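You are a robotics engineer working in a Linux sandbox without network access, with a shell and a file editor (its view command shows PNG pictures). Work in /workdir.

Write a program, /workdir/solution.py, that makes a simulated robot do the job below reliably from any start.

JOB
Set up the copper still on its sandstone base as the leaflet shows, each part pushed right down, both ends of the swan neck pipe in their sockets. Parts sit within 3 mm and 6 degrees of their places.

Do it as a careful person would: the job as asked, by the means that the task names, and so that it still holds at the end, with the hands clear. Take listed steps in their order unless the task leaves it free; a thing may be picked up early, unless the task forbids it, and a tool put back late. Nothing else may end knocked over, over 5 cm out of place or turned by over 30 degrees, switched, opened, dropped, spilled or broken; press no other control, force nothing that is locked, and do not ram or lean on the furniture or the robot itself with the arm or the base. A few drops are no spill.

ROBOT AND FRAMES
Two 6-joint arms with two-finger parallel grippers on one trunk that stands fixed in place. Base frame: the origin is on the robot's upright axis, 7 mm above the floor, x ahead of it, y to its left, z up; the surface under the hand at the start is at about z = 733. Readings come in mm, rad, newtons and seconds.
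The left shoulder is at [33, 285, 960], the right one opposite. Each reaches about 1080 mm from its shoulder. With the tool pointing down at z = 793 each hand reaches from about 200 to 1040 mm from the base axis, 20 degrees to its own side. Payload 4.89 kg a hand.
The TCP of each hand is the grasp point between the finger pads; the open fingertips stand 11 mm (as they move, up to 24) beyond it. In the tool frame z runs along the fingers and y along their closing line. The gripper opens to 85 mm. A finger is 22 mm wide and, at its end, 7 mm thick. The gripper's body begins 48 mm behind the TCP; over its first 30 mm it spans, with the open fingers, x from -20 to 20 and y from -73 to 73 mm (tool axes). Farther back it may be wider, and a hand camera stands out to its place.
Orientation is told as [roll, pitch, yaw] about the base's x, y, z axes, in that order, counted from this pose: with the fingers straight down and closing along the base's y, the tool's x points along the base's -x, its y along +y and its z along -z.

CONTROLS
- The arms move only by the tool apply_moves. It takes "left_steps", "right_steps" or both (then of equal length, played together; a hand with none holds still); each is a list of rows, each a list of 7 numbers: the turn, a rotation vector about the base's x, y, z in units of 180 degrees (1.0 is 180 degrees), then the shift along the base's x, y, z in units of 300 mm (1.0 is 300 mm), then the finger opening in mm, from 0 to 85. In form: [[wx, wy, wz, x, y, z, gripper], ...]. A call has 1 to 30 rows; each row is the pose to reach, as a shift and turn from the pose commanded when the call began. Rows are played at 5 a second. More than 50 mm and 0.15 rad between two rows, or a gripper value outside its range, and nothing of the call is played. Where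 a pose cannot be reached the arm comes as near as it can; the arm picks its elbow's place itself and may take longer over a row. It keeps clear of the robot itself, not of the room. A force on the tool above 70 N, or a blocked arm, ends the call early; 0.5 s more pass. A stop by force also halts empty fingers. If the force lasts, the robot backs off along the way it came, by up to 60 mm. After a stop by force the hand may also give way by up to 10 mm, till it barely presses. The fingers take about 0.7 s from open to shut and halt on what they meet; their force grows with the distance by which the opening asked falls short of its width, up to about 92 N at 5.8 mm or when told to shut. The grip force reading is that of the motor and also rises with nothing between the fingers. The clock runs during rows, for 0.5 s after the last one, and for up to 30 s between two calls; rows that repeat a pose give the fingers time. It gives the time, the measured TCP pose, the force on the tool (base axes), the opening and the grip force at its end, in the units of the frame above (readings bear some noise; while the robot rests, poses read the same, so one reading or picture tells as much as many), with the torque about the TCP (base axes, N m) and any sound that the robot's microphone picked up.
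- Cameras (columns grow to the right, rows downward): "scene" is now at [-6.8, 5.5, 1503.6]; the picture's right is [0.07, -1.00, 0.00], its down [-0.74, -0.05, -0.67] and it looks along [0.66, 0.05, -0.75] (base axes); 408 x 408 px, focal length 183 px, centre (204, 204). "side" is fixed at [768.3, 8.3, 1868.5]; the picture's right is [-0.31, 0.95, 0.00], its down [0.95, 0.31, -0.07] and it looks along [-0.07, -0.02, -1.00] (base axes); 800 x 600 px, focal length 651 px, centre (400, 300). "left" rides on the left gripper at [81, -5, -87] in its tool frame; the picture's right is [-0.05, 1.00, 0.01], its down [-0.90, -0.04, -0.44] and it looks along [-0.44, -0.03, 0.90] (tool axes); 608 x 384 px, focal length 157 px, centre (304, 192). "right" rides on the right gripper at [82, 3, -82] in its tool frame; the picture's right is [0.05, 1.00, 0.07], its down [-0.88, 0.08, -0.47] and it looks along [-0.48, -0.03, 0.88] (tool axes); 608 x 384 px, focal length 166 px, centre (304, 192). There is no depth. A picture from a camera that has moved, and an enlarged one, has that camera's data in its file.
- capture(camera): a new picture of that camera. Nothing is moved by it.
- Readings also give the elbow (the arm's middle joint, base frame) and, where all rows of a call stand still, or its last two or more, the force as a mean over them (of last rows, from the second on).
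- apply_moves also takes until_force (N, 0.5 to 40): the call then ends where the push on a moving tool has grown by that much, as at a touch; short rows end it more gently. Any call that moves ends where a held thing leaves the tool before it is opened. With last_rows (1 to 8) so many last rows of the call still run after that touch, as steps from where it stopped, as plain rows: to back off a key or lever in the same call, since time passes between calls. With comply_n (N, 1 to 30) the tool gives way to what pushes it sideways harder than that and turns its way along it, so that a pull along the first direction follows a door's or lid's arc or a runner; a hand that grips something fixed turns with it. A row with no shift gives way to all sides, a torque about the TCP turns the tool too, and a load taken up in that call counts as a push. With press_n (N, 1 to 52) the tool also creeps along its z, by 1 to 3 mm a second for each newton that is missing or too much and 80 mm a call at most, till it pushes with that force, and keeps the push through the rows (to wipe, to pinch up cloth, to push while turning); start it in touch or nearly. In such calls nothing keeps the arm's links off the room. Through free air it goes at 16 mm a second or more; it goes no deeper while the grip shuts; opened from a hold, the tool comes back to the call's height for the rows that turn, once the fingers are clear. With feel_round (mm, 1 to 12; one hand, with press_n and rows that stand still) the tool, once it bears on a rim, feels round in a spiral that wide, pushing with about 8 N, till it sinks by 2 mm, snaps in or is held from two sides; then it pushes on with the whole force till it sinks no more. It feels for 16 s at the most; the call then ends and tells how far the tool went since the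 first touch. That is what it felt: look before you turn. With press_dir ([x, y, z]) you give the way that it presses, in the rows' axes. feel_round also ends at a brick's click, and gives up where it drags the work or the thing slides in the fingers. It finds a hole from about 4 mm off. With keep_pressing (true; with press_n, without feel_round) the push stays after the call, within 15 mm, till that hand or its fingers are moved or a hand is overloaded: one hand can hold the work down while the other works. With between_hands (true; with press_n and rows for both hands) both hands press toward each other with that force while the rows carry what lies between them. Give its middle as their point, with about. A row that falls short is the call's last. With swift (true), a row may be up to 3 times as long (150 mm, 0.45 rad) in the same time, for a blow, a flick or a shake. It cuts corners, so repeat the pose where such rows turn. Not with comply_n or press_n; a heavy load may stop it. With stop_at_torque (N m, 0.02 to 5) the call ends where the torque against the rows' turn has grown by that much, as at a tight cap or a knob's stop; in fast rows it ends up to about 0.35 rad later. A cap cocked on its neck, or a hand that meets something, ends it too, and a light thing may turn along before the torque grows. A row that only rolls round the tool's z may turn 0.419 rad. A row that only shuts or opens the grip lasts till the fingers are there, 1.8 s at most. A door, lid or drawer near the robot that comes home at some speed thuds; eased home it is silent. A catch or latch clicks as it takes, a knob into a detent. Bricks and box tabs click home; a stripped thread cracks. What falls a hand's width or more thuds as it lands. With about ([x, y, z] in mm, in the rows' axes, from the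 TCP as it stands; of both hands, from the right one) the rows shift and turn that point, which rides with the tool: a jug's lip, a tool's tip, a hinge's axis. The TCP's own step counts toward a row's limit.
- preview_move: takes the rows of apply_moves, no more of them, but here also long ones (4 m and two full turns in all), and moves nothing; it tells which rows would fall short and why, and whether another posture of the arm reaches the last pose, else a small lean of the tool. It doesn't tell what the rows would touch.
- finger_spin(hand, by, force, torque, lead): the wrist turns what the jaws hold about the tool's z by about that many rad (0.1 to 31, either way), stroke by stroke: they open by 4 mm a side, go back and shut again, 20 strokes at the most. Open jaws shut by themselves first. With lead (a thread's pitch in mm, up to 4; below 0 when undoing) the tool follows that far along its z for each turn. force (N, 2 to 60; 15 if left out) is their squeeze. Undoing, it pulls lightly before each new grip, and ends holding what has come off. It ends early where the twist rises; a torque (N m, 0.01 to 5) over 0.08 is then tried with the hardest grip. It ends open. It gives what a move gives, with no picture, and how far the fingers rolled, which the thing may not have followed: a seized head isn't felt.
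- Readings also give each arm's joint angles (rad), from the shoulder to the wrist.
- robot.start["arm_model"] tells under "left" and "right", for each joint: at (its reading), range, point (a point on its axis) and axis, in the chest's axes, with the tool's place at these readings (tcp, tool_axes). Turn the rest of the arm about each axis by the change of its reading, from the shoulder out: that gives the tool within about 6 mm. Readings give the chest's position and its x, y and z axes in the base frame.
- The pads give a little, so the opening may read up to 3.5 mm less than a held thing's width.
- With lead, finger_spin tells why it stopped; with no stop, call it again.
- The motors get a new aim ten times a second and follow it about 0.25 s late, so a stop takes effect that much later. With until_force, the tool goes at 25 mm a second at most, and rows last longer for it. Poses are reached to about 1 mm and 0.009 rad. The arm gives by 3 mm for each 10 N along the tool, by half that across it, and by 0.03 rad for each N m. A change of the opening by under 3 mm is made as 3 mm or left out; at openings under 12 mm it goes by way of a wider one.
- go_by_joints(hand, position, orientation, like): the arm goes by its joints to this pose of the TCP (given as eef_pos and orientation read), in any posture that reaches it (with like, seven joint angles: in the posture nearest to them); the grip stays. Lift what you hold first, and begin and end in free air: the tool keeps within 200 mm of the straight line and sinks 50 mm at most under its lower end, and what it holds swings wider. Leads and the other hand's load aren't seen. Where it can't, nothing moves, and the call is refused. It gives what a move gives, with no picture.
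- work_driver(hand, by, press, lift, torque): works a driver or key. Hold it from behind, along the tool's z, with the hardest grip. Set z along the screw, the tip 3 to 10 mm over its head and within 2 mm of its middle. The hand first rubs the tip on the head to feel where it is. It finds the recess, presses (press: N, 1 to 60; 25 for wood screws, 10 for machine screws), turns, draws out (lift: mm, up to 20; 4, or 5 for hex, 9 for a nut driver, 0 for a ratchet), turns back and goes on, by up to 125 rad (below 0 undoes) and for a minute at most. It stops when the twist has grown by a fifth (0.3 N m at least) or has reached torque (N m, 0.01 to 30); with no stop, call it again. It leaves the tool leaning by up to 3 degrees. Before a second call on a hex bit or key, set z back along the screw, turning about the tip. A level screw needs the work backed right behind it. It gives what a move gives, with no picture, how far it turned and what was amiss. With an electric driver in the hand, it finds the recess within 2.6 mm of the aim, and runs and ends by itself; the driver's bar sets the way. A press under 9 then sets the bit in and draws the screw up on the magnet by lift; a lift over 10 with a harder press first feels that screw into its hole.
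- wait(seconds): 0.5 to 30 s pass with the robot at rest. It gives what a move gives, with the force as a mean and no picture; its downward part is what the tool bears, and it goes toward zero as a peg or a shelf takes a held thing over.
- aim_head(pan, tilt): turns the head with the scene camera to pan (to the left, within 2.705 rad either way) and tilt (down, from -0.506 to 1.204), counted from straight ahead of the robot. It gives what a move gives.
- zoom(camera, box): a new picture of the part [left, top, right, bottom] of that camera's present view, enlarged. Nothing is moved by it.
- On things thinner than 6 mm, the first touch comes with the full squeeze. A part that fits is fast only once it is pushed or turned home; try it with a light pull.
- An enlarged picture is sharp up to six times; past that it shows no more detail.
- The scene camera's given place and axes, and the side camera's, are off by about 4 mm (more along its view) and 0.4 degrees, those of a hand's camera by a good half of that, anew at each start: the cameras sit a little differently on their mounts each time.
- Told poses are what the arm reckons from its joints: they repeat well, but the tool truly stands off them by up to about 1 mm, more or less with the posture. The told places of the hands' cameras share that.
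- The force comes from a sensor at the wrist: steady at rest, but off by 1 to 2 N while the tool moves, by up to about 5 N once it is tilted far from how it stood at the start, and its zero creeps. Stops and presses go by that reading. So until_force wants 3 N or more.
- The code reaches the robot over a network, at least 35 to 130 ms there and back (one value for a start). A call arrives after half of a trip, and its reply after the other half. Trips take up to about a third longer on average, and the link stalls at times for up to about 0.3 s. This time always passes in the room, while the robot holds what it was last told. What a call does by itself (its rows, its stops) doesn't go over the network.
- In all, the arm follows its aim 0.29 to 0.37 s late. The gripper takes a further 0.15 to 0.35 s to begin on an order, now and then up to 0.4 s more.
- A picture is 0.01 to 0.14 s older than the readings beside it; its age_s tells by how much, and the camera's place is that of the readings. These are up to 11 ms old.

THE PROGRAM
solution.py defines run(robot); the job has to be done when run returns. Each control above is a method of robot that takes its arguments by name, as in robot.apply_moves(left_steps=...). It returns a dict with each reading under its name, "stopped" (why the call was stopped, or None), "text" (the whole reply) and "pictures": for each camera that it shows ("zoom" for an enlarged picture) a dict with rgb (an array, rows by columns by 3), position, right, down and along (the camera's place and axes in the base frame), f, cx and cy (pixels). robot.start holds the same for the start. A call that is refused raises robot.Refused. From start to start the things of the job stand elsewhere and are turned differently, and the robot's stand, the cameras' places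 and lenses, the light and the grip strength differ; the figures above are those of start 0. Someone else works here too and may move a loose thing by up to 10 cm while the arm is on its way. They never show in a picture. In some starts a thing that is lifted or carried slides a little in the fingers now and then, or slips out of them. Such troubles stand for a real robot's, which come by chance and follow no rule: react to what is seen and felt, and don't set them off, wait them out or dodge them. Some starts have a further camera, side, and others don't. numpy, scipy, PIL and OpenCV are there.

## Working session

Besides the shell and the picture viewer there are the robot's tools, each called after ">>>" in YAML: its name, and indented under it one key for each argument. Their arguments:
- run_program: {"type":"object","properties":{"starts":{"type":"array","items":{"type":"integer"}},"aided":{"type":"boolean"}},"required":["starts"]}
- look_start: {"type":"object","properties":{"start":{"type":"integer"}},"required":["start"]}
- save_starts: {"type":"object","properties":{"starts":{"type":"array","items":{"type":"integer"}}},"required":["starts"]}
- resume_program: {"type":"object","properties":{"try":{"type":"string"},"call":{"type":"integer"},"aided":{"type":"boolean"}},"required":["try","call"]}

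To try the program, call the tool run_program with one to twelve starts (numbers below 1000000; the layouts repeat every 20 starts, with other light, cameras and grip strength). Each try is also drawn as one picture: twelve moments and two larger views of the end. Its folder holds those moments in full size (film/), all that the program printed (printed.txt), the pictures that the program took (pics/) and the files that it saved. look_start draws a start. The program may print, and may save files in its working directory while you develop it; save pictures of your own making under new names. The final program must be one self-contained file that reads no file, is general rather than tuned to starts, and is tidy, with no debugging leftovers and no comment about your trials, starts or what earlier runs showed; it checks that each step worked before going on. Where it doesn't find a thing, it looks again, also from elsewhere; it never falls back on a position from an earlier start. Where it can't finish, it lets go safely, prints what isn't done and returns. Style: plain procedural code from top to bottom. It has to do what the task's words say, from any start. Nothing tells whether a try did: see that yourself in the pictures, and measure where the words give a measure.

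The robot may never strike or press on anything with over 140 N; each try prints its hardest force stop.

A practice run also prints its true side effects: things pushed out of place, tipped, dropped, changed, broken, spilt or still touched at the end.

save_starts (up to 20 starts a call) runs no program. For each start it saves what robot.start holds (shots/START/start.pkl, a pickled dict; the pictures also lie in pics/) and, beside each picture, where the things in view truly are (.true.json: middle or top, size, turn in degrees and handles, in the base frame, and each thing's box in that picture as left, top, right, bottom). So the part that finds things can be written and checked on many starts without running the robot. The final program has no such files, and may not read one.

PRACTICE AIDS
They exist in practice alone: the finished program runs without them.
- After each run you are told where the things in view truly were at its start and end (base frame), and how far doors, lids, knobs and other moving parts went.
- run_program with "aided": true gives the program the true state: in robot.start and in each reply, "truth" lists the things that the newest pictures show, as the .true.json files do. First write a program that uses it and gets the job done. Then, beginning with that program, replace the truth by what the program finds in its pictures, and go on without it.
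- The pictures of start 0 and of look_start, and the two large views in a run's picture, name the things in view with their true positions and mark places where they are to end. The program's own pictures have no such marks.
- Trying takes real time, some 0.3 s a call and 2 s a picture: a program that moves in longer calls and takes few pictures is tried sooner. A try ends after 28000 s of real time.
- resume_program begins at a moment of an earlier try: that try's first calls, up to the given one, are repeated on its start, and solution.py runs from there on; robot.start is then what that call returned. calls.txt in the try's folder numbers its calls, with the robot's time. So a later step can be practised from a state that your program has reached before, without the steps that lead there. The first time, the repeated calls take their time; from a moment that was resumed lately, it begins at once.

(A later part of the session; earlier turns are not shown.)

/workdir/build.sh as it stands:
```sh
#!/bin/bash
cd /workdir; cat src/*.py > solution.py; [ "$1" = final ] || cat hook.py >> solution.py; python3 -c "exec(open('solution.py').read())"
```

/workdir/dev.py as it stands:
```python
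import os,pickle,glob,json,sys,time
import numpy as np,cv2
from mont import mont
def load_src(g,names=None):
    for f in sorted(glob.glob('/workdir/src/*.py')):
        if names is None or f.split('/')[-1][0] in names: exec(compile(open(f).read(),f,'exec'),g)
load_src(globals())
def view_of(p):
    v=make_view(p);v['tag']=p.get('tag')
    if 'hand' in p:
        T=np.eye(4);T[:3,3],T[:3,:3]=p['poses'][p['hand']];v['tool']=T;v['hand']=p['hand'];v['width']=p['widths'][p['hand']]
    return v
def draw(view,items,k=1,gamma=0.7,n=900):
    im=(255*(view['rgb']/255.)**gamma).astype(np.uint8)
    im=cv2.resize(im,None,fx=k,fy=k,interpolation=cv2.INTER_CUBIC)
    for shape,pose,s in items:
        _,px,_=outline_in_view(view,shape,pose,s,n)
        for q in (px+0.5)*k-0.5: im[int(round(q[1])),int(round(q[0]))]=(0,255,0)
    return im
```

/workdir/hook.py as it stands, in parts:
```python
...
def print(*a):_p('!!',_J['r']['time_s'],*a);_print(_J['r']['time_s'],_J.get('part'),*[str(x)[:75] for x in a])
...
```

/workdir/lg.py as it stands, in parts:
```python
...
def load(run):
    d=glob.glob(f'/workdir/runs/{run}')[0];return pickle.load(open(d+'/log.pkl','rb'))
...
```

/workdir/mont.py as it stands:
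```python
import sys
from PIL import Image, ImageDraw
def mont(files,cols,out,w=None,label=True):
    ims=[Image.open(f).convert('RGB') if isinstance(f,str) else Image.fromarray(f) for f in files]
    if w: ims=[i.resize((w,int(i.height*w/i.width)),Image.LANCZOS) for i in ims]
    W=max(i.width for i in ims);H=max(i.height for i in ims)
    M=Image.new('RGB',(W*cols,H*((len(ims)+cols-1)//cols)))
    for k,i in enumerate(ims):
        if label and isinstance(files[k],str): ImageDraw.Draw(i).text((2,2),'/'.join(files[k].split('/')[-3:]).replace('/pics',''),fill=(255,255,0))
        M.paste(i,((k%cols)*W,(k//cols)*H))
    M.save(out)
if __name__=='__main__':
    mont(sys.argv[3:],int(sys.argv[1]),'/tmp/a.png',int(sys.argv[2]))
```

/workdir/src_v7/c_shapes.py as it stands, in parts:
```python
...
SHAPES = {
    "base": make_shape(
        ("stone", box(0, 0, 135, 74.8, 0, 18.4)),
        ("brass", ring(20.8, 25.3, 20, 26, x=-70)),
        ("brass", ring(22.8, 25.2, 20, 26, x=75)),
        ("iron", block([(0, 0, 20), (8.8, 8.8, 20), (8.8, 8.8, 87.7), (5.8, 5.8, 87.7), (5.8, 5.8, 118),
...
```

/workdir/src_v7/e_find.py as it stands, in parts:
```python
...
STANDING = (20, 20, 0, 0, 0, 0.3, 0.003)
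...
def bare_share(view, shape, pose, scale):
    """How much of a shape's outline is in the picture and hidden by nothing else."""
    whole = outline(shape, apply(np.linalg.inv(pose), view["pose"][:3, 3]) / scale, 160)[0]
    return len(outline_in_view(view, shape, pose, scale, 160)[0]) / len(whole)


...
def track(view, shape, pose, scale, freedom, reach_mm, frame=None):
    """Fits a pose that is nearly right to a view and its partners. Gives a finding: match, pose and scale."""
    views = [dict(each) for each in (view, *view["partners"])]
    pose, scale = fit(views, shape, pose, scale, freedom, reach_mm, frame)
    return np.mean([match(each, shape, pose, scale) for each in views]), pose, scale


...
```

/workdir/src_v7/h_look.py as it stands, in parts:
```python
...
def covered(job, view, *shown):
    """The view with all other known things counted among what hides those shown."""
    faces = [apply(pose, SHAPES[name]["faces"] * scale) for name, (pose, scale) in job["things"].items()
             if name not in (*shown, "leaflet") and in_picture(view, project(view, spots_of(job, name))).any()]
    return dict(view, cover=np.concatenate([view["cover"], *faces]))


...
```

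View /workdir/runs/045_start210/film.png

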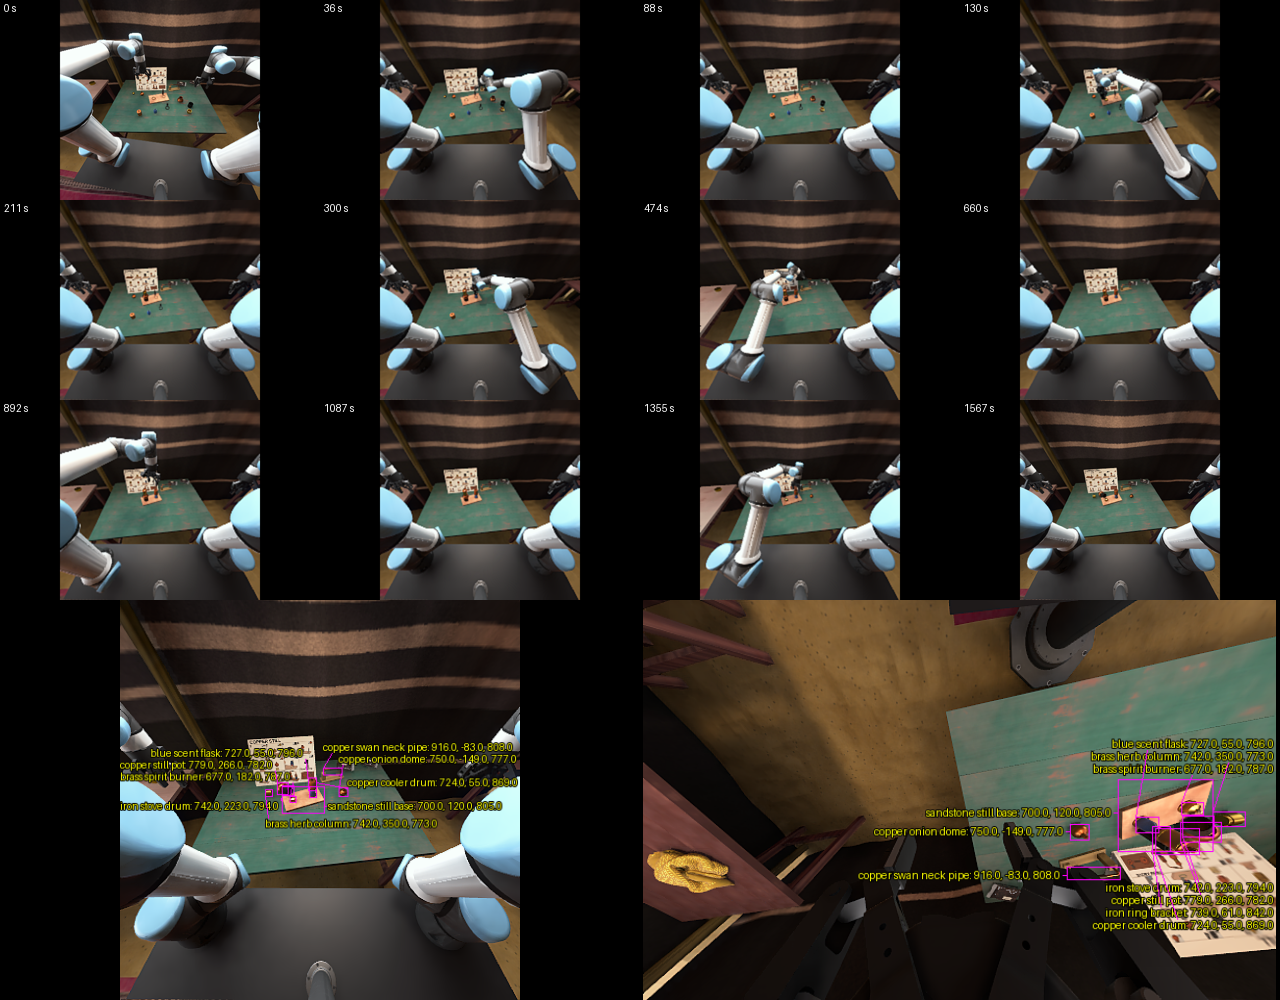

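```bash
cd /workdir && cat ends.py; tail -2 ends.txt; cat >> ends.txt <<'E'
045_start211 643 31 806 -79|629 103 786|630 104 794|630 104 855|630 104 906|630 104 948|658 -47 796|674 -43 848 -79|657 -46 878|642 28 962 -80
045_start212 794 -54 800 -69|772 7 782|771 8 790|771 8 844|771 7 889|772 8 926|819 -120 791|832 -114 838 -69|818 -120 864|794 -57 939 -71
045_start213 605 -15 801 -175|677 -9 781|676 -9 789|677 -9 849|677 -9 898|677 -10 939|530 -21 791|531 -37 842 -175|529 -21 871|603 -15 952 -177
045_start214 745 204 793 -159|807 226 776|806 227 783|807 226 837|807 227 882|807 226 919|680 179 785|685 165 831 -159|680 179 857|743 203 932 -161
045_start215 562 -15 810 -118|595 51 790|596 50 798|596 50 859|597 50 910|596 50 952|525 -85 800|540 -93 852 -118|524 -85 882|560 -17 966 -118
045_start216 528 56 805 -126|571 113 785|570 114 794|570 114 853|569 113 902|570 113 943|483 -6 796|496 -15 846 -126|482 -5 875|525 55 957 -128
045_start217 678 109 794 -117|712 174 774|711 175 783|711 174 844|712 174 894|713 174 936|644 39 785|658 32 837 -117|643 39 866|677 107 950 -118
045_start218 613 32 803 -101|626 100 784|627 100 792|627 101 849|626 100 897|626 100 937|598 -42 794|614 -44 843 -101|597 -42 870|610 29 950 -102
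045_start219 668 -19 806 -175|740 -12 786|740 -13 794|739 -13 854|740 -13 904|740 -13 945|591 -26 796|592 -42 847 -175|590 -26 877|665 -19 959 -176
E
python3 ends.py 045; ls runs/045_start210 runs/045_start210/pics | head -20; ls runs/045_start210/pics | wc -l
```

```text
from lg import *
N=list(PARTS);NOM=np.array([(-70,0,40),(-70,0,48),(-70,0,107),(-70,0,155),(-70,0,195),(75,0,50),(75,16,100),(75,0,128.5),(2.5,0,207)])
A=[]
for l in open('ends.txt'):
    run,rest=l.split(' ',1)
    if len(sys.argv)>1 and not any(a in run for a in sys.argv[1:]):continue
    R=[[float(x) for x in p.split()] for p in rest.split('|')]
    try:
        e=load(run)[-1];s=e['scale'];yaw=yaw_of(e['things']['base'][0])
    except Exception:
        s=(R[5][2]-R[1][2])/155;yaw=np.radians(R[0][3])
    B=make_pose(np.array(R[0][:3])-[0,0,59*s],yaw)
    o=apply(np.linalg.inv(B),[r[:3] for r in R[1:]])-NOM*s;A.append(o)
    print(run,f'{s:.2f}',' '.join(f'{n[:4]} {np.linalg.norm(v):.1f}' for n,v in zip(N,o)),'| pipe',o[-1].round(1),'yaws',R[7][3]-R[0][3],R[9][3]-R[0][3])
print(dict(zip(N,np.mean(A,0).round(1).tolist())))
016_start148 605 -94 792 174|677 -100 772|677 -101 780|678 -101 841|677 -100 891|678 -100 933|527 -85 782|525 -102 834 174|527 -84 863|602 -91 947 173
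016_start149 588 243 803 -121|624 303 784|624 302 792|625 302 850|624 303 897|624 302 937|549 180 794|563 172 843 -121|548 181 871|585 243 950 -123
045_start211 1.05 burn 0.2 stov 1.6 pot 1.9 colu 1.6 dome 1.5 flas 1.2 brac 1.0 cool 1.2 pipe 2.0 | pipe [ 0.1 -1.6  1.3] yaws 0.0 -1.0
045_start212 0.93 burn 1.4 stov 1.3 pot 1.4 colu 0.5 dome 1.9 flas 1.1 brac 0.9 cool 1.5 pipe 1.9 | pipe [ 0.5 -1.1  1.5] yaws 0.0 -2.0
045_start213 1.02 burn 1.1 stov 0.8 pot 1.3 colu 1.3 dome 1.7 flas 1.6 brac 1.4 cool 1.1 pipe 0.6 | pipe [-0.6 -0.2  0.1] yaws 0.0 -2.0
045_start214 0.92 burn 2.1 stov 0.7 pot 2.1 colu 1.8 dome 2.1 flas 0.5 brac 0.8 cool 0.5 pipe 2.5 | pipe [-0.1  0.2  2.5] yaws 0.0 -2.0
045_start215 1.05 burn 1.9 stov 0.7 pot 1.3 colu 0.8 dome 0.6 flas 1.0 brac 1.3 cool 1.6 pipe 1.6 | pipe [ 0.1 -0.8  1.3] yaws 0.0 0.0
045_start216 1.02 burn 1.4 stov 0.4 pot 1.0 colu 1.5 dome 1.0 flas 0.2 brac 0.9 cool 1.6 pipe 2.2 | pipe [ 0.  -1.8  1.1] yaws 0.0 -2.0
045_start217 1.05 burn 0.8 stov 1.0 pot 0.3 colu 0.9 dome 1.8 flas 1.6 brac 0.8 cool 0.9 pipe 1.4 | pipe [-0.4  0.   1.3] yaws 0.0 -1.0
045_start218 0.99 burn 0.4 stov 0.8 pot 2.0 colu 0.8 dome 0.4 flas 1.6 brac 0.7 cool 2.8 pipe 2.7 | pipe [ 1.  -2.4  0.9] yaws 0.0 -1.0
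045_start219 1.03 burn 1.0 stov 0.9 pot 1.4 colu 0.7 dome 0.7 flas 0.9 brac 1.3 cool 1.4 pipe 1.3 | pipe [ 0.4 -0.3  1.2] yaws 0.0 -1.0
{'burner': [-0.4, 0.3, -0.3], 'stove': [-0.5, 0.3, -0.2], 'pot': [-0.6, 0.4, -0.9], 'column': [-0.4, 0.4, -0.4], 'dome': [-0.5, 0.8, -0.3], 'flask': [0.4, 0.0, -0.3], 'bracket': [0.1, -0.2, -0.5], 'cooler': [0.5, -0.6, -0.7], 'pipe': [0.1, -0.9, 1.3]}
runs/045_start210:
calls.txt
film
film.png
pics
printed.txt
solution.py

runs/045_start210/pics:
000_left.json
000_left.png
000_right.json
000_right.png
000_scene.json
000_scene.png
000_side.json
000_side.png
002_scene.json
002_scene.png
006_zoom.json
504
```

```bash
cd /workdir && cat pv.py; awk '{printf "%s:%s:%s ", $1,$2,substr($4,1,1)}' runs/045_start210/calls.txt | fold -w 4000 | head -3 | cut -c1-5200
```

```text
import sys,glob,numpy as np
from PIL import Image
from mont import mont
mont([np.array(Image.open(glob.glob(f'/workdir/runs/{sys.argv[3]}/pics/{int(i):03d}_*.png')[0]).convert('RGB')) for i in sys.argv[4].split(',')],int(sys.argv[1]),'/tmp/a.png',int(sys.argv[2]))
1:1.2:a 2:1.3:c 3:3.8:a 4:6.5:a 5:6.6:z 6:6.7:z 7:6.7:z 8:6.8:z 9:6.9:z 10:7.0:z 11:13.8:a 12:13.9:z 13:17.8:a 14:17.9:z 15:19.7:a 16:19.8:z 17:23.6:a 18:23.7:z 19:27.8:a 20:32.1:a 21:32.2:z 22:36.1:a 23:36.2:z 24:37.9:a 25:38.0:z 26:41.9:a 27:42.0:z 28:46.6:a 29:46.7:z 30:46.8:z 31:46.9:z 32:47.0:z 33:47.1:z 34:47.2:z 35:57.3:a 36:57.4:z 37:59.3:a 38:61.6:a 39:61.7:z 40:63.6:a 41:64.9:a 42:68.6:a 43:68.7:z 44:71.6:a 45:73.2:a 46:73.3:z 47:74.8:a 48:77.7:a 49:79.4:a 50:79.5:z 51:80.4:a 52:82.3:a 53:84.0:a 54:84.1:z 55:88.3:a 56:91.4:a 57:91.5:z 58:93.7:a 59:96.0:a 60:96.0:z 61:98.0:a 62:99.3:a 63:101.5:a 64:102.8:a 65:105.5:a 66:105.6:z 67:105.8:z 68:110.8:a 69:110.8:z 70:111.0:z 71:111.1:z 72:111.2:z 73:111.2:z 74:111.3:z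 75:116.8:a 76:116.9:z 77:119.4:a 78:121.7:a 79:121.8:z 80:124.4:a 81:125.7:a 82:130.0:a 83:130.1:z 84:132.3:a 85:133.4:a 86:133.5:z 87:134.8:a 88:140.0:a 89:142.0:a 90:142.1:z 91:143.8:a 92:145.5:a 93:145.6:z 94:149.2:a 95:149.2:z 96:151.6:a 97:153.5:a 98:153.6:z 99:155.6:a 100:156.9:a 101:160.1:a 102:160.1:z 103:162.3:a 104:163.6:a 105:163.6:z 106:165.0:a 107:167.7:a 108:169.5:a 109:169.6:z 110:170.8:a 111:172.8:a 112:174.5:a 113:174.6:z 114:178.6:a 115:178.7:z 116:180.8:a 117:182.9:a 118:183.0:z 119:185.2:a 120:186.5:a 121:189.8:a 122:189.9:z 123:192.1:a 124:193.5:a 125:193.6:z 126:195.0:a 127:198.1:a 128:200.0:a 129:200.1:z 130:201.8:a 131:203.5:a 132:203.6:z 133:209.8:a 134:210.6:a 135:213.7:a 136:213.8:z 137:215.6:a 138:218.9:a 139:219.0:z 140:221.0:a 141:222.3:a 142:225.1:a 143:225.2:z 144:227.5:a 145:229.9:a 146:230.0:z 147:231.4:a 148:234.4:a 149:236.1:a 150:236.2:z 151:237.4:a 152:239.2:a 153:240.9:a 154:241.0:z 155:246.1:a 156:250.6:a 157:250.7:z 158:253.3:a 159:256.1:a 160:256.2:z 161:258.4:a 162:259.7:a 163:263.0:a 164:263.1:z 165:265.9:a 166:268.1:a 167:268.2:z 168:269.6:a 169:272.5:a 170:274.3:a 171:274.4:z 172:276.1:a 173:277.8:a 174:277.9:z 175:280.7:a 176:280.8:z 177:282.8:a 178:284.7:a 179:284.8:z 180:286.7:a 181:288.0:a 182:290.4:a 183:290.5:z 184:292.4:a 185:293.5:a 186:293.6:z 187:294.9:a 188:300.0:a 189:301.3:a 190:303.2:a 191:303.3:z 192:305.0:a 193:306.7:a 194:306.8:z 195:312.4:a 196:314.9:a 197:315.0:z 198:317.1:a 199:320.0:a 200:320.1:z 201:322.1:a 202:323.4:a 203:325.7:a 204:326.9:a 205:328.7:a 206:328.8:z 207:328.9:z 208:330.8:a 209:330.9:z 210:331.1:z 211:335.1:a 212:335.2:z 213:335.3:z 214:335.4:z 215:335.5:z 216:335.6:z 217:335.7:z 218:344.9:a 219:345.0:z 220:349.5:a 221:352.4:a 222:352.5:z 223:354.9:a 224:356.2:a 225:360.8:a 226:360.9:z 227:362.7:a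 228:366.8:a 229:369.7:a 230:371.4:a 231:373.0:a 232:377.5:a 233:377.6:z 234:380.7:a 235:383.6:a 236:383.6:z 237:386.1:a 238:387.4:a 239:390.0:a 240:390.1:z 241:392.3:a 242:394.6:a 243:394.6:z 244:396.1:a 245:399.4:a 246:401.1:a 247:401.2:z 248:402.4:a 249:404.1:a 250:405.8:a 251:405.8:z 252:409.3:a 253:409.4:z 254:411.2:a 255:413.3:a 256:413.4:z 257:415.3:a 258:416.6:a 259:419.5:a 260:419.6:z 261:419.8:z 262:423.7:a 263:425.2:a 264:425.3:z 265:425.4:z 266:428.5:a 267:431.9:a 268:433.8:a 269:433.9:z 270:436.2:a 271:437.5:a 272:438.8:a 273:438.9:z 274:439.1:z 275:441.4:z 276:441.5:z 277:445.7:a 278:446.8:a 279:446.9:z 280:447.0:z 281:451.2:a 282:452.7:a 283:452.8:z 284:452.9:z 285:456.3:a 286:459.6:a 287:461.3:a 288:461.4:z 289:463.8:a 290:465.1:a 291:469.4:a 292:474.3:a 293:474.4:z 294:474.6:z 295:477.5:a 296:481.6:a 297:486.5:a 298:488.5:a 299:490.2:a 300:491.9:a 301:496.6:a 302:500.8:a 303:500.8:z 304:505.0:a 305:509.8:a 306:509.8:z 307:511.6:a 308:513.7:a 309:513.8:z 310:516.5:a 311:517.8:a 312:520.6:a 313:520.7:z 314:520.8:z 315:524.9:a 316:526.3:a 317:526.4:z 318:526.5:z 319:529.8:a 320:533.3:a 321:535.1:a 322:535.2:z 323:537.5:a 324:538.8:a 325:540.2:a 326:540.2:z 327:540.4:z 328:544.3:a 329:545.8:a 330:545.9:z 331:546.0:z 332:549.2:a 333:552.6:a 334:554.4:a 335:554.5:z 336:556.9:a 337:558.2:a 338:559.5:a 339:559.6:z 340:559.8:z 341:562.0:z 342:562.2:z 343:566.4:a 344:569.1:a 345:569.2:z 346:569.3:z 347:572.4:a 348:576.5:a 349:
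581.2:a 350:583.2:a 351:585.1:a 352:586.8:a 353:591.4:a 354:595.5:a 355:595.6:z 356:599.8:a 357:605.2:a 358:605.3:z 359:607.7:a 360:609.8:a 361:609.9:z 362:612.6:a 363:613.9:a 364:616.7:a 365:616.8:z 366:616.9:z 367:619.2:z 368:619.3:z 369:623.6:a 370:627.0:a 371:627.1:z 372:627.2:z 373:630.4:a 374:634.5:a 375:639.3:a 376:641.3:a 377:643.0:a 378:644.7:a 379:647.5:a 380:647.5:z 381:660.3:a 382:660.4:z 383:660.5:z 384:660.6:z 385:660.7:z 386:660.8:z 387:660.9:z 388:695.0:a 389:695.1:z 390:704.1:a 391:704.2:z 392:704.3:z 393:704.4:z 394:704.5:z 395:704.6:z 396:704.7:z 397:735.5:a 398:735.6:z 399:759.2:a 400:759.3:z 401:774.8:a 402:774.9:z 403:796.3:a 404:796.4:z 405:796.5:z 406:796.5:z 407:796.6:z 408:796.7:z 409:796.8:z 410:828.9:a 411:829.0:z 412:840.0:a 413:840.1:z 414:840.2:z 415:840.2:z 416:840.4:z 417:840.4:z 418:840.5:z 419:871.1:a 420:871.2:z 421:892.5:a 422:892.6:z 423:924.3:a 424:924.4:z 425:945.6:a 426:945.7:z 427:965.1:a 428:965.2:z 429:982.1:a 430:982.2:z 431:982.3:z 432:982.4:z 433:982.5:z 434:982.6:z 435:982.6:z 436:1016.9:a 437:1017.0:z 438:1028.2:a 439:1028.2:z 440:1028.3:z 441:1028.4:z 442:1028.5:z 443:1028.6:z 444:1028.7:z 445:1063.7:a 446:1063.7:z 447:1086.7:a 448:1086.8:z 449:1086.8:z 450:1086.9:z 451:1087.0:z 452:1087.1:z 453:1087.2:z 454:1115.9:a 455:1116.0:z 456:1137.2:a 457:1137.3:z 458:1152.3:a 459:1152.4:z 460:1171.8:a 461:1171.9:z 462:1196.8:a 463:1196.9:z 464:1221.0:a 465:1222.1:a 466:1222.2:z 467:1222.3:z 468:1222.4:z 469:1222.5:z 470:1222.5:z 471:1222.7:z 472:1228.6:a 473:1228.7:z 474:1231.5:a 475:1234.3:a 476:1234.4:z 477:1237.6:a 478:1238.9:a 479:1244.9:a 480:1246.9:a 481:1247.0:z 482:1248.8:a 483:1252.9:a 484:1255.9:a 485:1257.6:a 486:1259.3:a 487:1265.6:a 488:1267.3:a 489:1267.4:z 490:1270.3:a 491:1273.2:a 492:1273.3:z 493:1276.5:a 494:1277.8:a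 495:1284.2:a 496:1284.3:z 497:1286.3:a 498:1290.3:a 499:1293.2:a 500:1294.9:a 501:1296.6:a 502:1300.7:a 503:1300.8:z 504:1302.8:a 505:1306.0:a 506:1306.1:z 507:1309.1:a 508:1310.4:a 509:1314.3:a 510:1314.4:z 511:1317.3:a 512:1319.8:a 513:1319.9:z 514:1321.7:a 515:1325.8:a 516:1328.8:a 517:1330.7:a 518:1332.4:a 519:1335.3:a 520:1335.4:z 521:1338.7:a 522:1340.8:a 523:1340.9:z 524:1345.5:a 525:1345.5:z 526:1349.1:a 527:1349.2:z 528:1352.6:a 529:1354.9:a 530:1355.0:z 531:1359.3:a 532:1363.0:a 533:1363.1:z 534:1367.0:a 535:1367.1:z 536:1370.6:a 537:1372.9:a 538:1373.0:z 539:1375.2:a 540:1375.3:z 541:1389.3:a 542:1389.4:z 543:1392.9:a 544:1395.2:a 545:1395.3:z 546:1397.6:a 547:1397.7:z 548:1412.6:a 549:1412.7:z 550:1416.4:a 551:1418.5:a 552:1418.6:z 553:1420.7:a 554:1420.8:z 555:1434.8:a 556:1434.9:z 557:1438.5:a 558:1440.8:a 559:1440.9:z 560:1445.3:a 561:1449.2:a 562:1449.3:z 563:1460.6:a 564:1460.7:z 565:1464.1:a 566:1466.4:a 567:1466.5:z 568:1468.6:a 569:1468.7:z 570:1482.8:a 571:1482.9:z 572:1486.5:a 573:1488.8:a 574:1488.8:z 575:1490.9:a 576:1491.0:z 577:1505.3:a 578:1505.4:z 579:1508.8:a 580:1511.1:a 581:1511.2:z 582:1513.3:a 583:1513.4:z 584:1526.8:a 585:1526.8:z 586:1530.2:a 587:1532.5:a 588:1532.6:z 589:1536.9:a 590:1541.5:a 591:1541.6:z 592:1556.2:a 593:1556.3:z 594:1560.0:a 595:1562.2:a 596:1562.3:z 597:1566.9:a 
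```

```bash
cd /workdir && python3 pv.py 3 600 045_start210 260,261,269,273,275,276,279,288,293,313,322,326
```

```text
Traceback (most recent call last):
  File "/workdir/pv.py", line 4, in <module>
    mont([np.array(Image.open(glob.glob(f'/workdir/runs/{sys.argv[3]}/pics/{int(i):03d}_*.png')[0]).convert('RGB')) for i in sys.argv[4].split(',')],int(sys.argv[1]),'/tmp/a.png',int(sys.argv[2]))
                              ~~~~~~~~~~~~~~~~~~~~~~~~~~~~~~~~~~~~~~~~~~~~~~~~~~~~~~~~~~~~~~~~~^^^
IndexError: list index out of range
```

View /tmp/a.png

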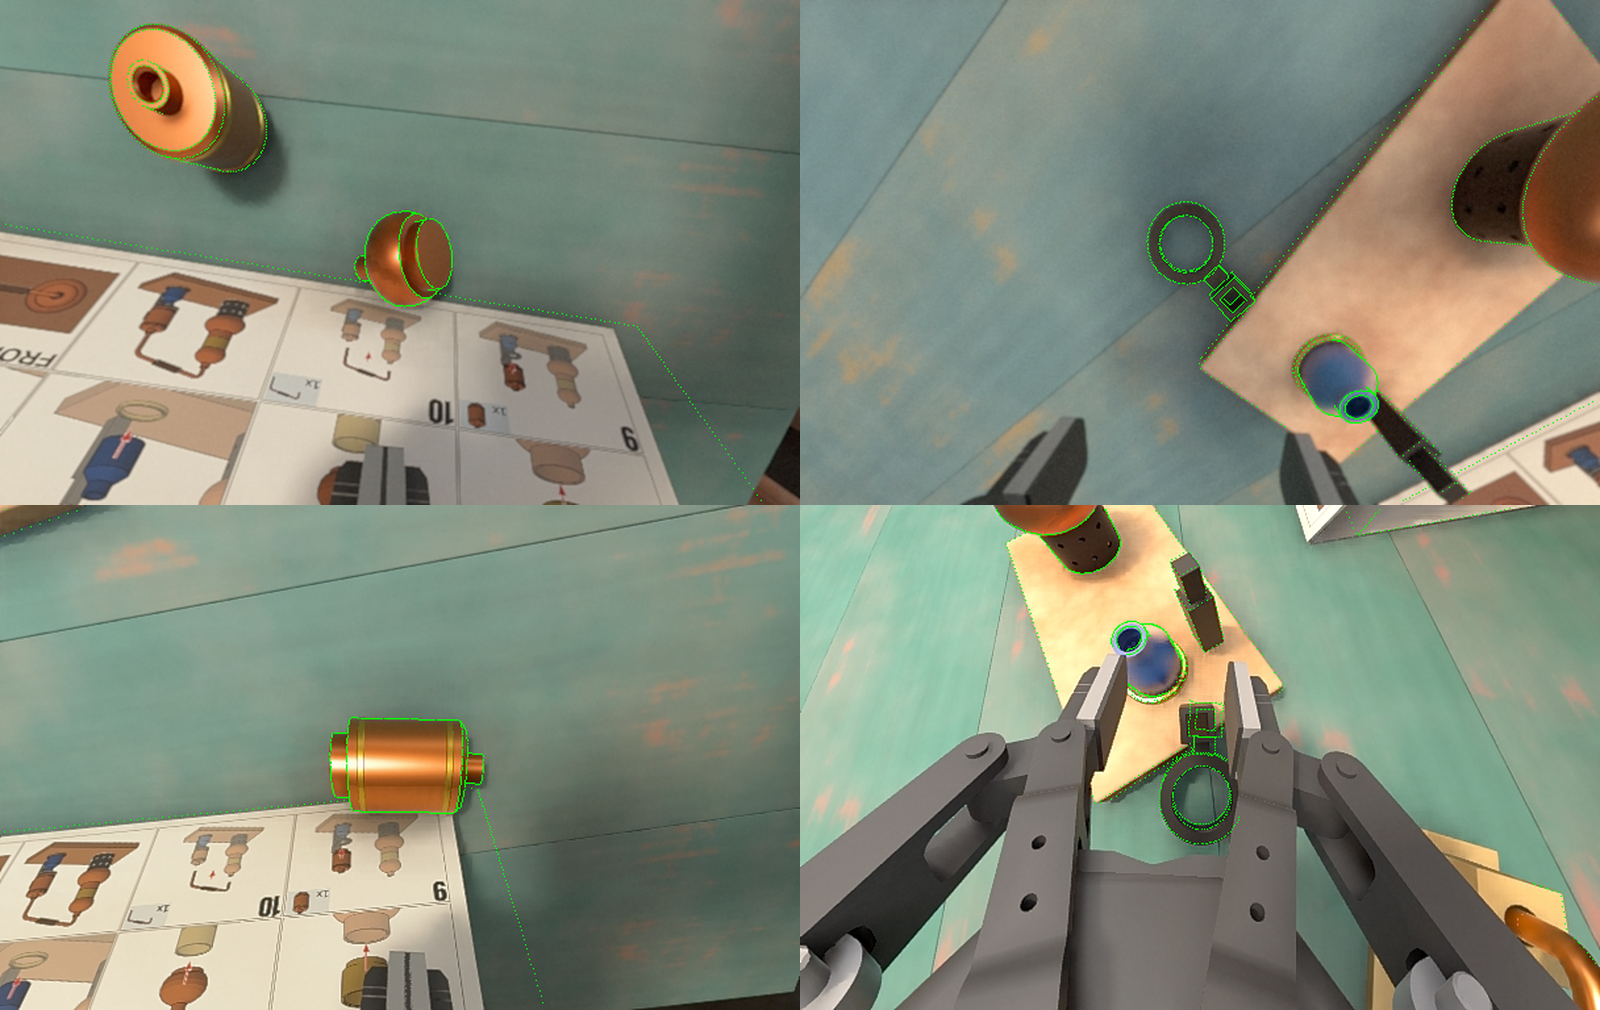

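```bash
cd /workdir && ls runs/045_start210/pics/*.png | sed 's/.*\///;s/_.*//' | tr '\n' ' '; ls runs/045_start210/film
```

```text
000 000 000 000 002 006 007 008 009 010 011 014 016 019 021 025 028 030 033 035 036 037 039 040 041 044 047 052 056 061 066 070 074 082 083 085 086 087 088 090 091 093 097 102 105 110 113 116 119 124 127 132 136 139 142 147 150 155 158 163 166 171 174 179 183 187 190 194 198 202 205 208 211 215 218 224 227 230 234 240 241 243 244 247 248 249 250 251 252 254 257 262 270 273 277 280 285 289 291 294 298 299 303 304 308 312 313 314 315 319 320 323 324 328 334 335 345 348 351 355 356 359 360 365 369 370 373 374 378 383 384 385 386 389 390 400 403 406 410 411 412 413 417 418 426 429 430 431 432 433 434 436 439 440 441 442 443 444 446 449 451 453 454 455 456 457 458 461 463 464 465 466 467 468 470 473 475 478 480 482 483 484 485 486 487 490 492 493 494 495 496 497 499 502 503 504 505 506 507 509 511 514 516 518 522 523 524 525 526 527 529 532 537 545 548 552 560 563 567 570 577 580 582 584 588 591 593 596 598 600 603 605 607 610 612 615 618 621 623 626 628 630 633 635 637 641 643 645 648 651 653 656 00_0s.png
01_36s.png
02_88s.png
03_130s.png
04_211s.png
05_300s.png
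06_474s.png
07_660s.png
08_892s.png
09_1087s.png
10_1355s.png
11_1567s.png
```

```bash
cd /workdir && cat > pc.py <<'E'
import sys,glob,numpy as np
from PIL import Image
from mont import mont
def pics(run):
    calls=[int(l.split()[0]) for l in open(f'/workdir/runs/{run}/calls.txt') if l.split()[3]=='zoom']
    return dict(zip(calls,sorted(glob.glob(f'/workdir/runs/{run}/pics/*_zoom.png'))))
if __name__=='__main__':
    P=pics(sys.argv[3])
    mont([np.array(Image.open(P[int(i)]).convert('RGB')) for i in sys.argv[4].split(',')],int(sys.argv[1]),'/tmp/a.png',int(sys.argv[2]))
E
python3 pc.py 3 600 045_start210 260,269,273,275,279,288,293,313,322,326,335,339
```

```text
(no output)
```

View /tmp/a.png

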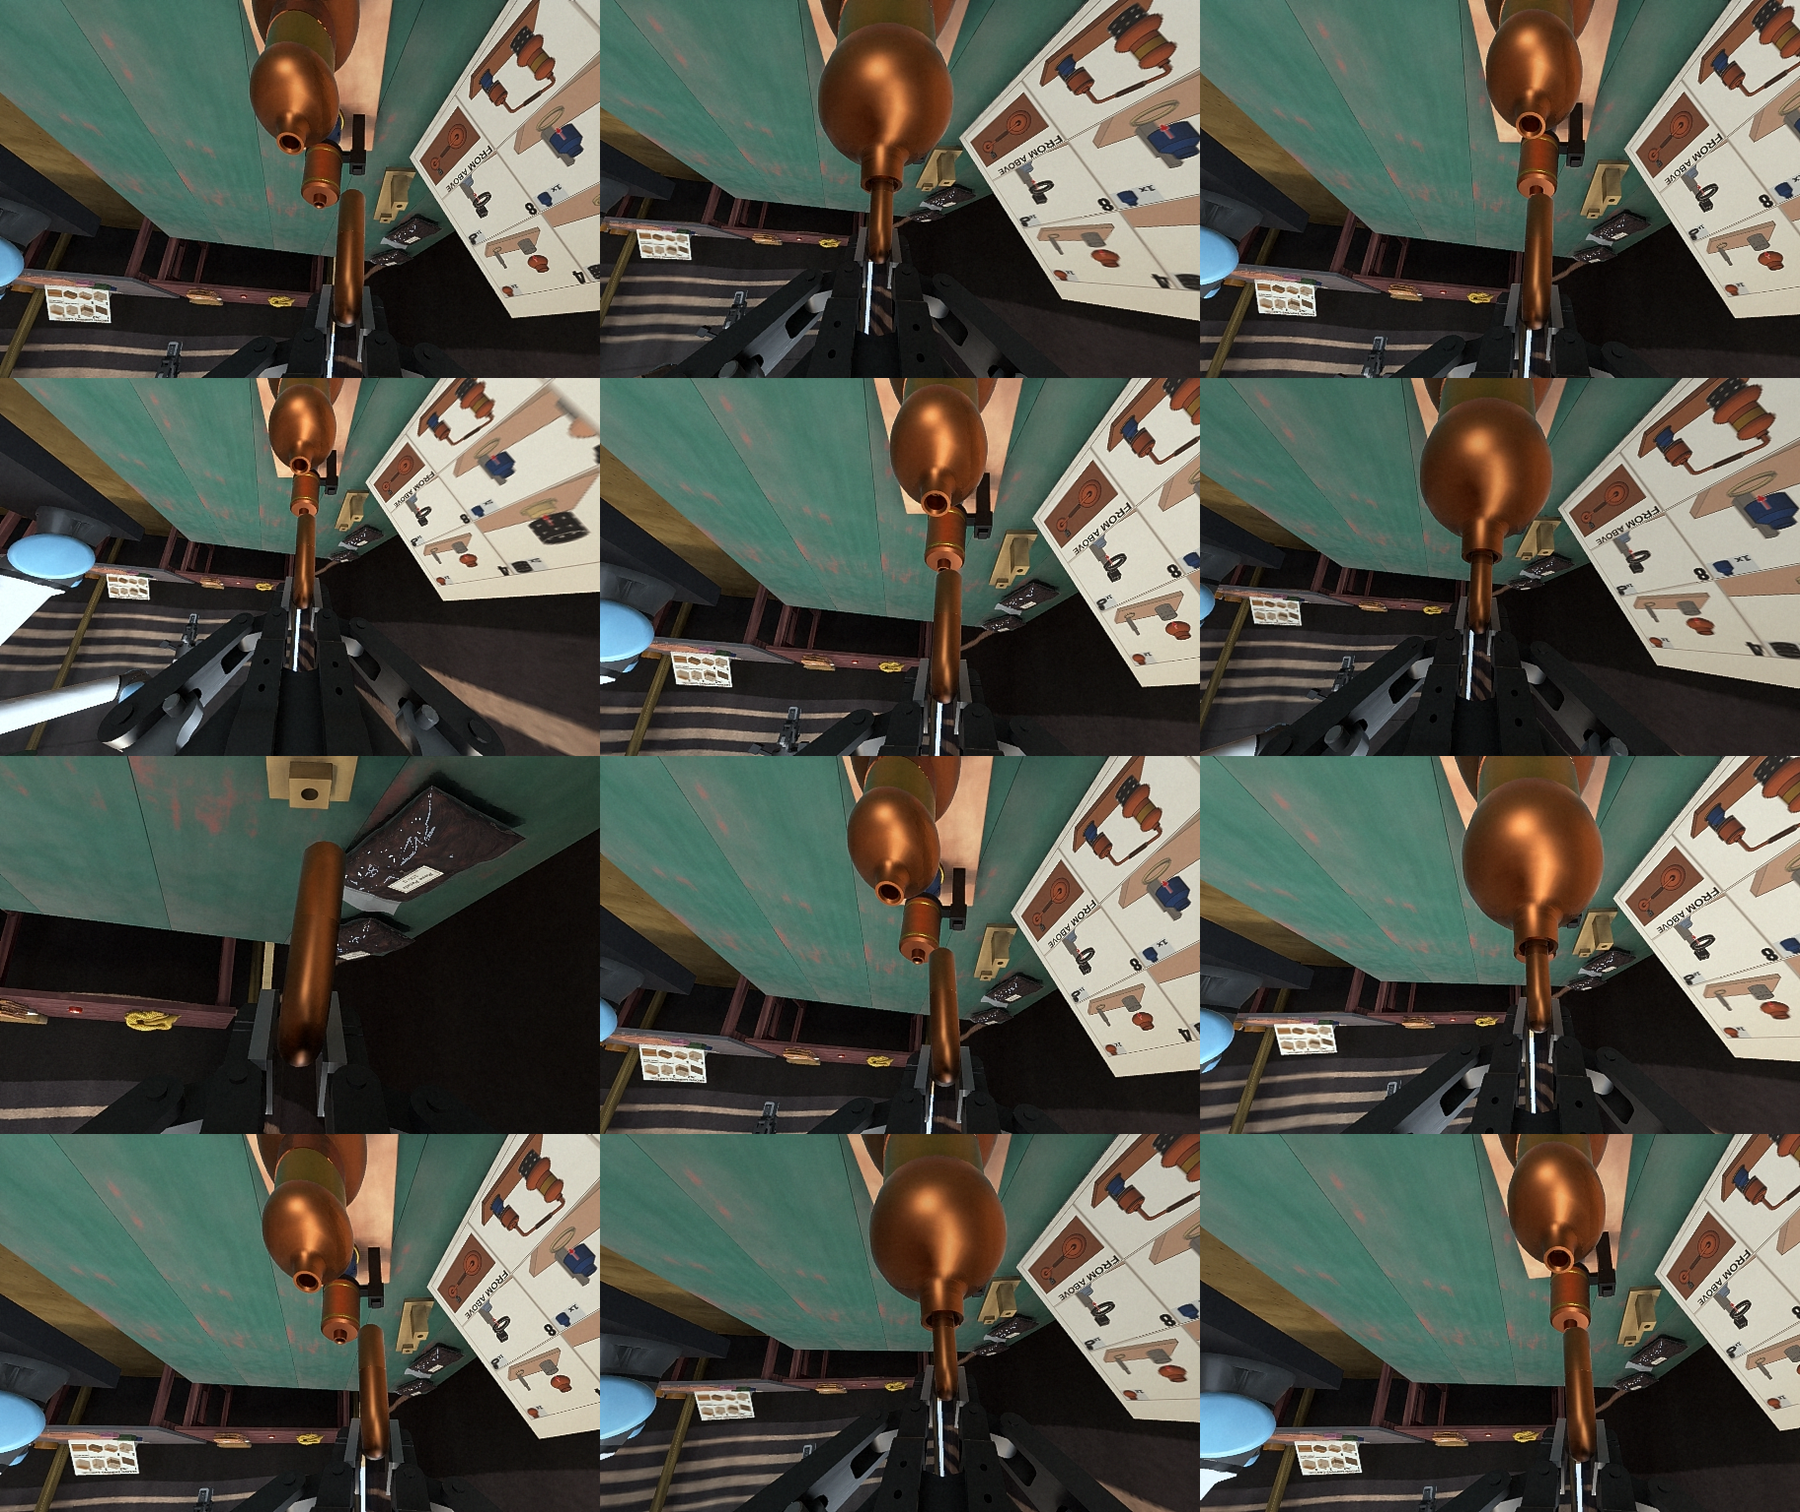

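```bash
cd /workdir && cat lg.py; ./build.sh; cat > t26.py <<'E'
from lg import *
import glob,collections
from multiprocessing import Pool
def one(p):
    run=p.split('/')[1];out=[]
    try:L=load(run)
    except Exception:return out
    for i,e in enumerate(L):
        if e['tag'] in('check_base','base_has_moved'):
            try:job,v=jv(e)
            except Exception as x:continue
            pose,s=job['things']['base'];c=covered(job,v,'base')
            out.append((e['tag'],e['holds'],round(bare_share(c,SHAPES['base'],pose,s),2),round(track(c,SHAPES['base'],pose,s,STANDING,2)[0],2),round(e['tool'][2,0],2),run,i))
    return out
if __name__=='__main__':
    R=[x for o in Pool(4).map(one,sorted(glob.glob('runs/0[2-4]*/log.pkl'))[-60:]) for x in o]
    pickle.dump(R,open('/tmp/R.pkl','wb'))
    G=collections.defaultdict(list)
    for r in R:G[r[:2]].append(r)
    for k,v in sorted(G.items(),key=str):
        print(k,len(v),'bare',np.percentile([r[2] for r in v],[0,5,50]),'low scores',[r[2:] for r in sorted(v,key=lambda r:r[3])[:3]])
E
nproc; free -g | head -2
```

```text
from dev import *
np.set_printoptions(precision=2,suppress=True,linewidth=170)
def load(run):
    d=glob.glob(f'/workdir/runs/{run}')[0];return pickle.load(open(d+'/log.pkl','rb'))
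def V(e):
    P=e['pose'];v=make_view(dict(rgb=e['rgb'],position=P[:3,3],right=P[:3,0],down=P[:3,1],along=P[:3,2],f=e['f'],cx=e['centre'][0]+.5,cy=e['centre'][1]+.5))
    if 'tool' in e:v['tool']=e['tool'];v['cover']=apply(e['tool'],finger_faces(e['width']))
    return v
def J(e):
    return {'things':dict(e['things']),'seated':list(e['seated']),'table':e['table'],'scale':e['scale'],'pipe in holder':e.get('inh',True),'fallen':set(e.get('fallen',()))}
def show(e,outl=True,k=1):
    th=dict(e['things'])
    if e.get('holds'):th[e['holds']]=(e['tool']@e['load'],th[e['holds']][1])
    v=V(e);im=(255*(v['rgb']/255.)**0.7).astype(np.uint8);im=cv2.resize(im,None,fx=k,fy=k,interpolation=cv2.INTER_CUBIC)
    for n in th if outl else []:
        _,px,_=outline_in_view(covered({'things':th},v,n),SHAPES[n],*th[n],500)
        for q in (px+0.5)*k-0.5: im[int(round(q[1])),int(round(q[0]))]=(0,255,0)
    return im
if __name__=='__main__':
    ims=[]
    for a in sys.argv[3:]:
        r,ids=a.split(':');L=load(r)
        ims+=[show(L[int(i.rstrip('n'))],not i.endswith('n')) for i in ids.split(',')]
    mont(ims,int(sys.argv[1]),'/tmp/a.png',int(sys.argv[2]))
2
               total        used        free      shared  buff/cache   available
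Mem:               3           0           3           0           0           3
```

>>> run_program:
  starts: [210,212,218]
  aided: true

```text
start 210: the program ran to its end; ended at 694 s after 366 calls; force stops 0; side effects: none; picture: runs/046_start210/film.png
truly, at the start (base frame, mm): sandstone still base middle [701.0, 122.0, 805.0], turned -69.0 degrees; brass spirit burner middle [751.0, 485.0, 768.0], turned -53.0 degrees; iron stove drum middle [619.0, -273.0, 776.0], turned -173.0 degrees; copper still pot middle [689.0, -158.0, 784.0], turned 119.0 degrees; brass herb column middle [526.0, -250.0, 768.0], turned 92.0 degrees; copper onion dome middle [743.0, 358.0, 777.0], turned 97.0 degrees; blue scent flask middle [484.0, 129.0, 778.0], turned 148.0 degrees; iron ring bracket middle [575.0, -3.0, 761.0], turned -87.0 degrees; copper cooler drum middle [429.0, 293.0, 790.0], turned 128.0 degrees; copper swan neck pipe middle [916.0, -82.0, 808.0], turned -70.0 degrees
truly, at the end (base frame, mm): sandstone still base middle [701.0, 122.0, 805.0], turned -69.0 degrees; brass spirit burner middle [678.0, 183.0, 787.0], turned -87.0 degrees; iron stove drum middle [679.0, 184.0, 795.0], turned -63.0 degrees; copper still pot middle [679.0, 184.0, 849.0], turned 148.0 degrees; brass herb column middle [679.0, 184.0, 893.0], turned 144.0 degrees; copper onion dome middle [679.0, 185.0, 931.0], turned 85.0 degrees; blue scent flask middle [727.0, 57.0, 796.0], turned 95.0 degrees; iron ring bracket middle [740.0, 62.0, 842.0], turned -69.0 degrees; copper cooler drum middle [725.0, 57.0, 869.0], turned 150.0 degrees; copper swan neck pipe middle [915.0, -77.0, 812.0], turned -65.0 degrees
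100.2 stove Trouble: stopped in row 5 (right hand): the held thing left the tool; the c
372.1 pipe Trouble: the base has moved.
393.5 pipe Trouble: the base has moved.
413.5 pipe Trouble: the base has moved.
486.6 pipe Trouble: the pipe is not between the fingers.
510.9 pipe Trouble: the pipe is not between the fingers.
535.2 pipe Trouble: the pipe is not between the fingers.
561.4 pipe Trouble: the pipe is not between the fingers.
585.9 pipe Trouble: the pipe is not between the fingers.
611.2 pipe Trouble: the pipe is not between the fingers.
635.9 pipe Trouble: the pipe is not between the fingers.
661.8 pipe Trouble: the pipe is not between the fingers.
686.1 pipe Trouble: the pipe is not between the fingers.
686.1 pipe Stopped: the pipe won't go in.
694.0 pipe Not done: pipe
ENDS burn 0.6/0 stov 1.9/0 pot 1.9/0 colu 1.8/0 dome 2.8/0 flas 0.9/0 brac 0.4/2 cool 1.4/2 pipe 317.8/16
cpu 78

start 212: the program ran to its end; ended at 383 s after 237 calls; force stops 0; side effects: none; picture: runs/046_start212/film.png
truly, at the start (base frame, mm): sandstone still base middle [793.0, -54.0, 800.0], turned -70.0 degrees; brass spirit burner middle [641.0, 162.0, 763.0], turned 129.0 degrees; iron stove drum middle [987.0, -106.0, 771.0], turned -11.0 degrees; copper still pot middle [792.0, 359.0, 779.0], turned -146.0 degrees; brass herb column middle [608.0, -240.0, 763.0], turned -43.0 degrees; copper onion dome middle [876.0, 311.0, 772.0], turned 74.0 degrees; blue scent flask middle [823.0, 198.0, 773.0], turned 124.0 degrees; iron ring bracket middle [769.0, -256.0, 756.0], turned -71.0 degrees; copper cooler drum middle [711.0, -332.0, 785.0], turned -116.0 degrees; copper swan neck pipe middle [922.0, -321.0, 803.0], turned -115.0 degrees
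truly, at the end (base frame, mm): sandstone still base middle [795.0, -54.0, 800.0], turned -69.0 degrees; brass spirit burner middle [772.0, 8.0, 782.0], turned 149.0 degrees; iron stove drum middle [772.0, 8.0, 790.0], turned 1.0 degrees; copper still pot middle [772.0, 7.0, 844.0], turned 151.0 degrees; brass herb column middle [772.0, 8.0, 889.0], turned -38.0 degrees; copper onion dome middle [773.0, 8.0, 926.0], turned 44.0 degrees; blue scent flask middle [819.0, -119.0, 791.0], turned 74.0 degrees; iron ring bracket middle [833.0, -114.0, 838.0], turned -69.0 degrees; copper cooler drum middle [818.0, -120.0, 864.0], turned -48.0 degrees; copper swan neck pipe middle [796.0, -56.0, 939.0], turned -70.0 degrees
383.0 pipe The still is set up.
ENDS burn 1.4/0 stov 1.4/0 pot 0.4/0 colu 1.4/0 dome 1.8/0 flas 1.0/0 brac 0.5/2 cool 1.4/2 pipe 1.1/2
cpu 42

start 218: the program ran to its end; ended at 439 s after 279 calls; force stops 0; side effects: none; picture: runs/046_start218/film.png
truly, at the start (base frame, mm): sandstone still base middle [614.0, 33.0, 803.0], turned -101.0 degrees; brass spirit burner middle [547.0, 243.0, 764.0], turned 163.0 degrees; iron stove drum middle [484.0, 47.0, 772.0], turned 10.0 degrees; copper still pot middle [538.0, 372.0, 781.0], turned -152.0 degrees; brass herb column middle [697.0, 261.0, 764.0], turned 26.0 degrees; copper onion dome middle [478.0, -254.0, 773.0], turned 91.0 degrees; blue scent flask middle [686.0, -386.0, 774.0], turned -101.0 degrees; iron ring bracket middle [750.0, -292.0, 756.0], turned 168.0 degrees; copper cooler drum middle [422.0, -44.0, 787.0], turned 71.0 degrees; copper swan neck pipe middle [846.0, -201.0, 806.0], turned -63.0 degrees; leaflet middle [903.0, 212.0, 873.0], turned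 -96.0 degrees; pipe holder middle [846.0, -201.0, 782.0], turned -63.0 degrees
truly, at the end (base frame, mm): sandstone still base middle [615.0, 33.0, 803.0], turned -101.0 degrees; brass spirit burner middle [628.0, 101.0, 784.0], turned 152.0 degrees; iron stove drum middle [628.0, 101.0, 792.0], turned 31.0 degrees; copper still pot middle [628.0, 100.0, 849.0], turned -7.0 degrees; brass herb column middle [629.0, 100.0, 897.0], turned 4.0 degrees; copper onion dome middle [628.0, 101.0, 937.0], turned 127.0 degrees; blue scent flask middle [600.0, -40.0, 794.0], turned -139.0 degrees; iron ring bracket middle [616.0, -43.0, 843.0], turned -101.0 degrees; copper cooler drum middle [599.0, -41.0, 870.0], turned 69.0 degrees; copper swan neck pipe middle [613.0, 30.0, 950.0], turned -102.0 degrees
124.5 pot Trouble: stopped in row 3 (left hand): the held thing left the tool; the co
151.8 pot Trouble: stopped in row 7 (left hand): the held thing left the tool; the co
184.4 pot Trouble: stopped in row 21 (left hand): the held thing left the tool; the c
438.9 pipe The still is set up.
ENDS burn 0.3/0 stov 0.4/0 pot 0.9/0 colu 1.1/0 dome 0.5/0 flas 0.7/0 brac 0.4/2 cool 2.0/2 pipe 1.5/1
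cpu 62
```

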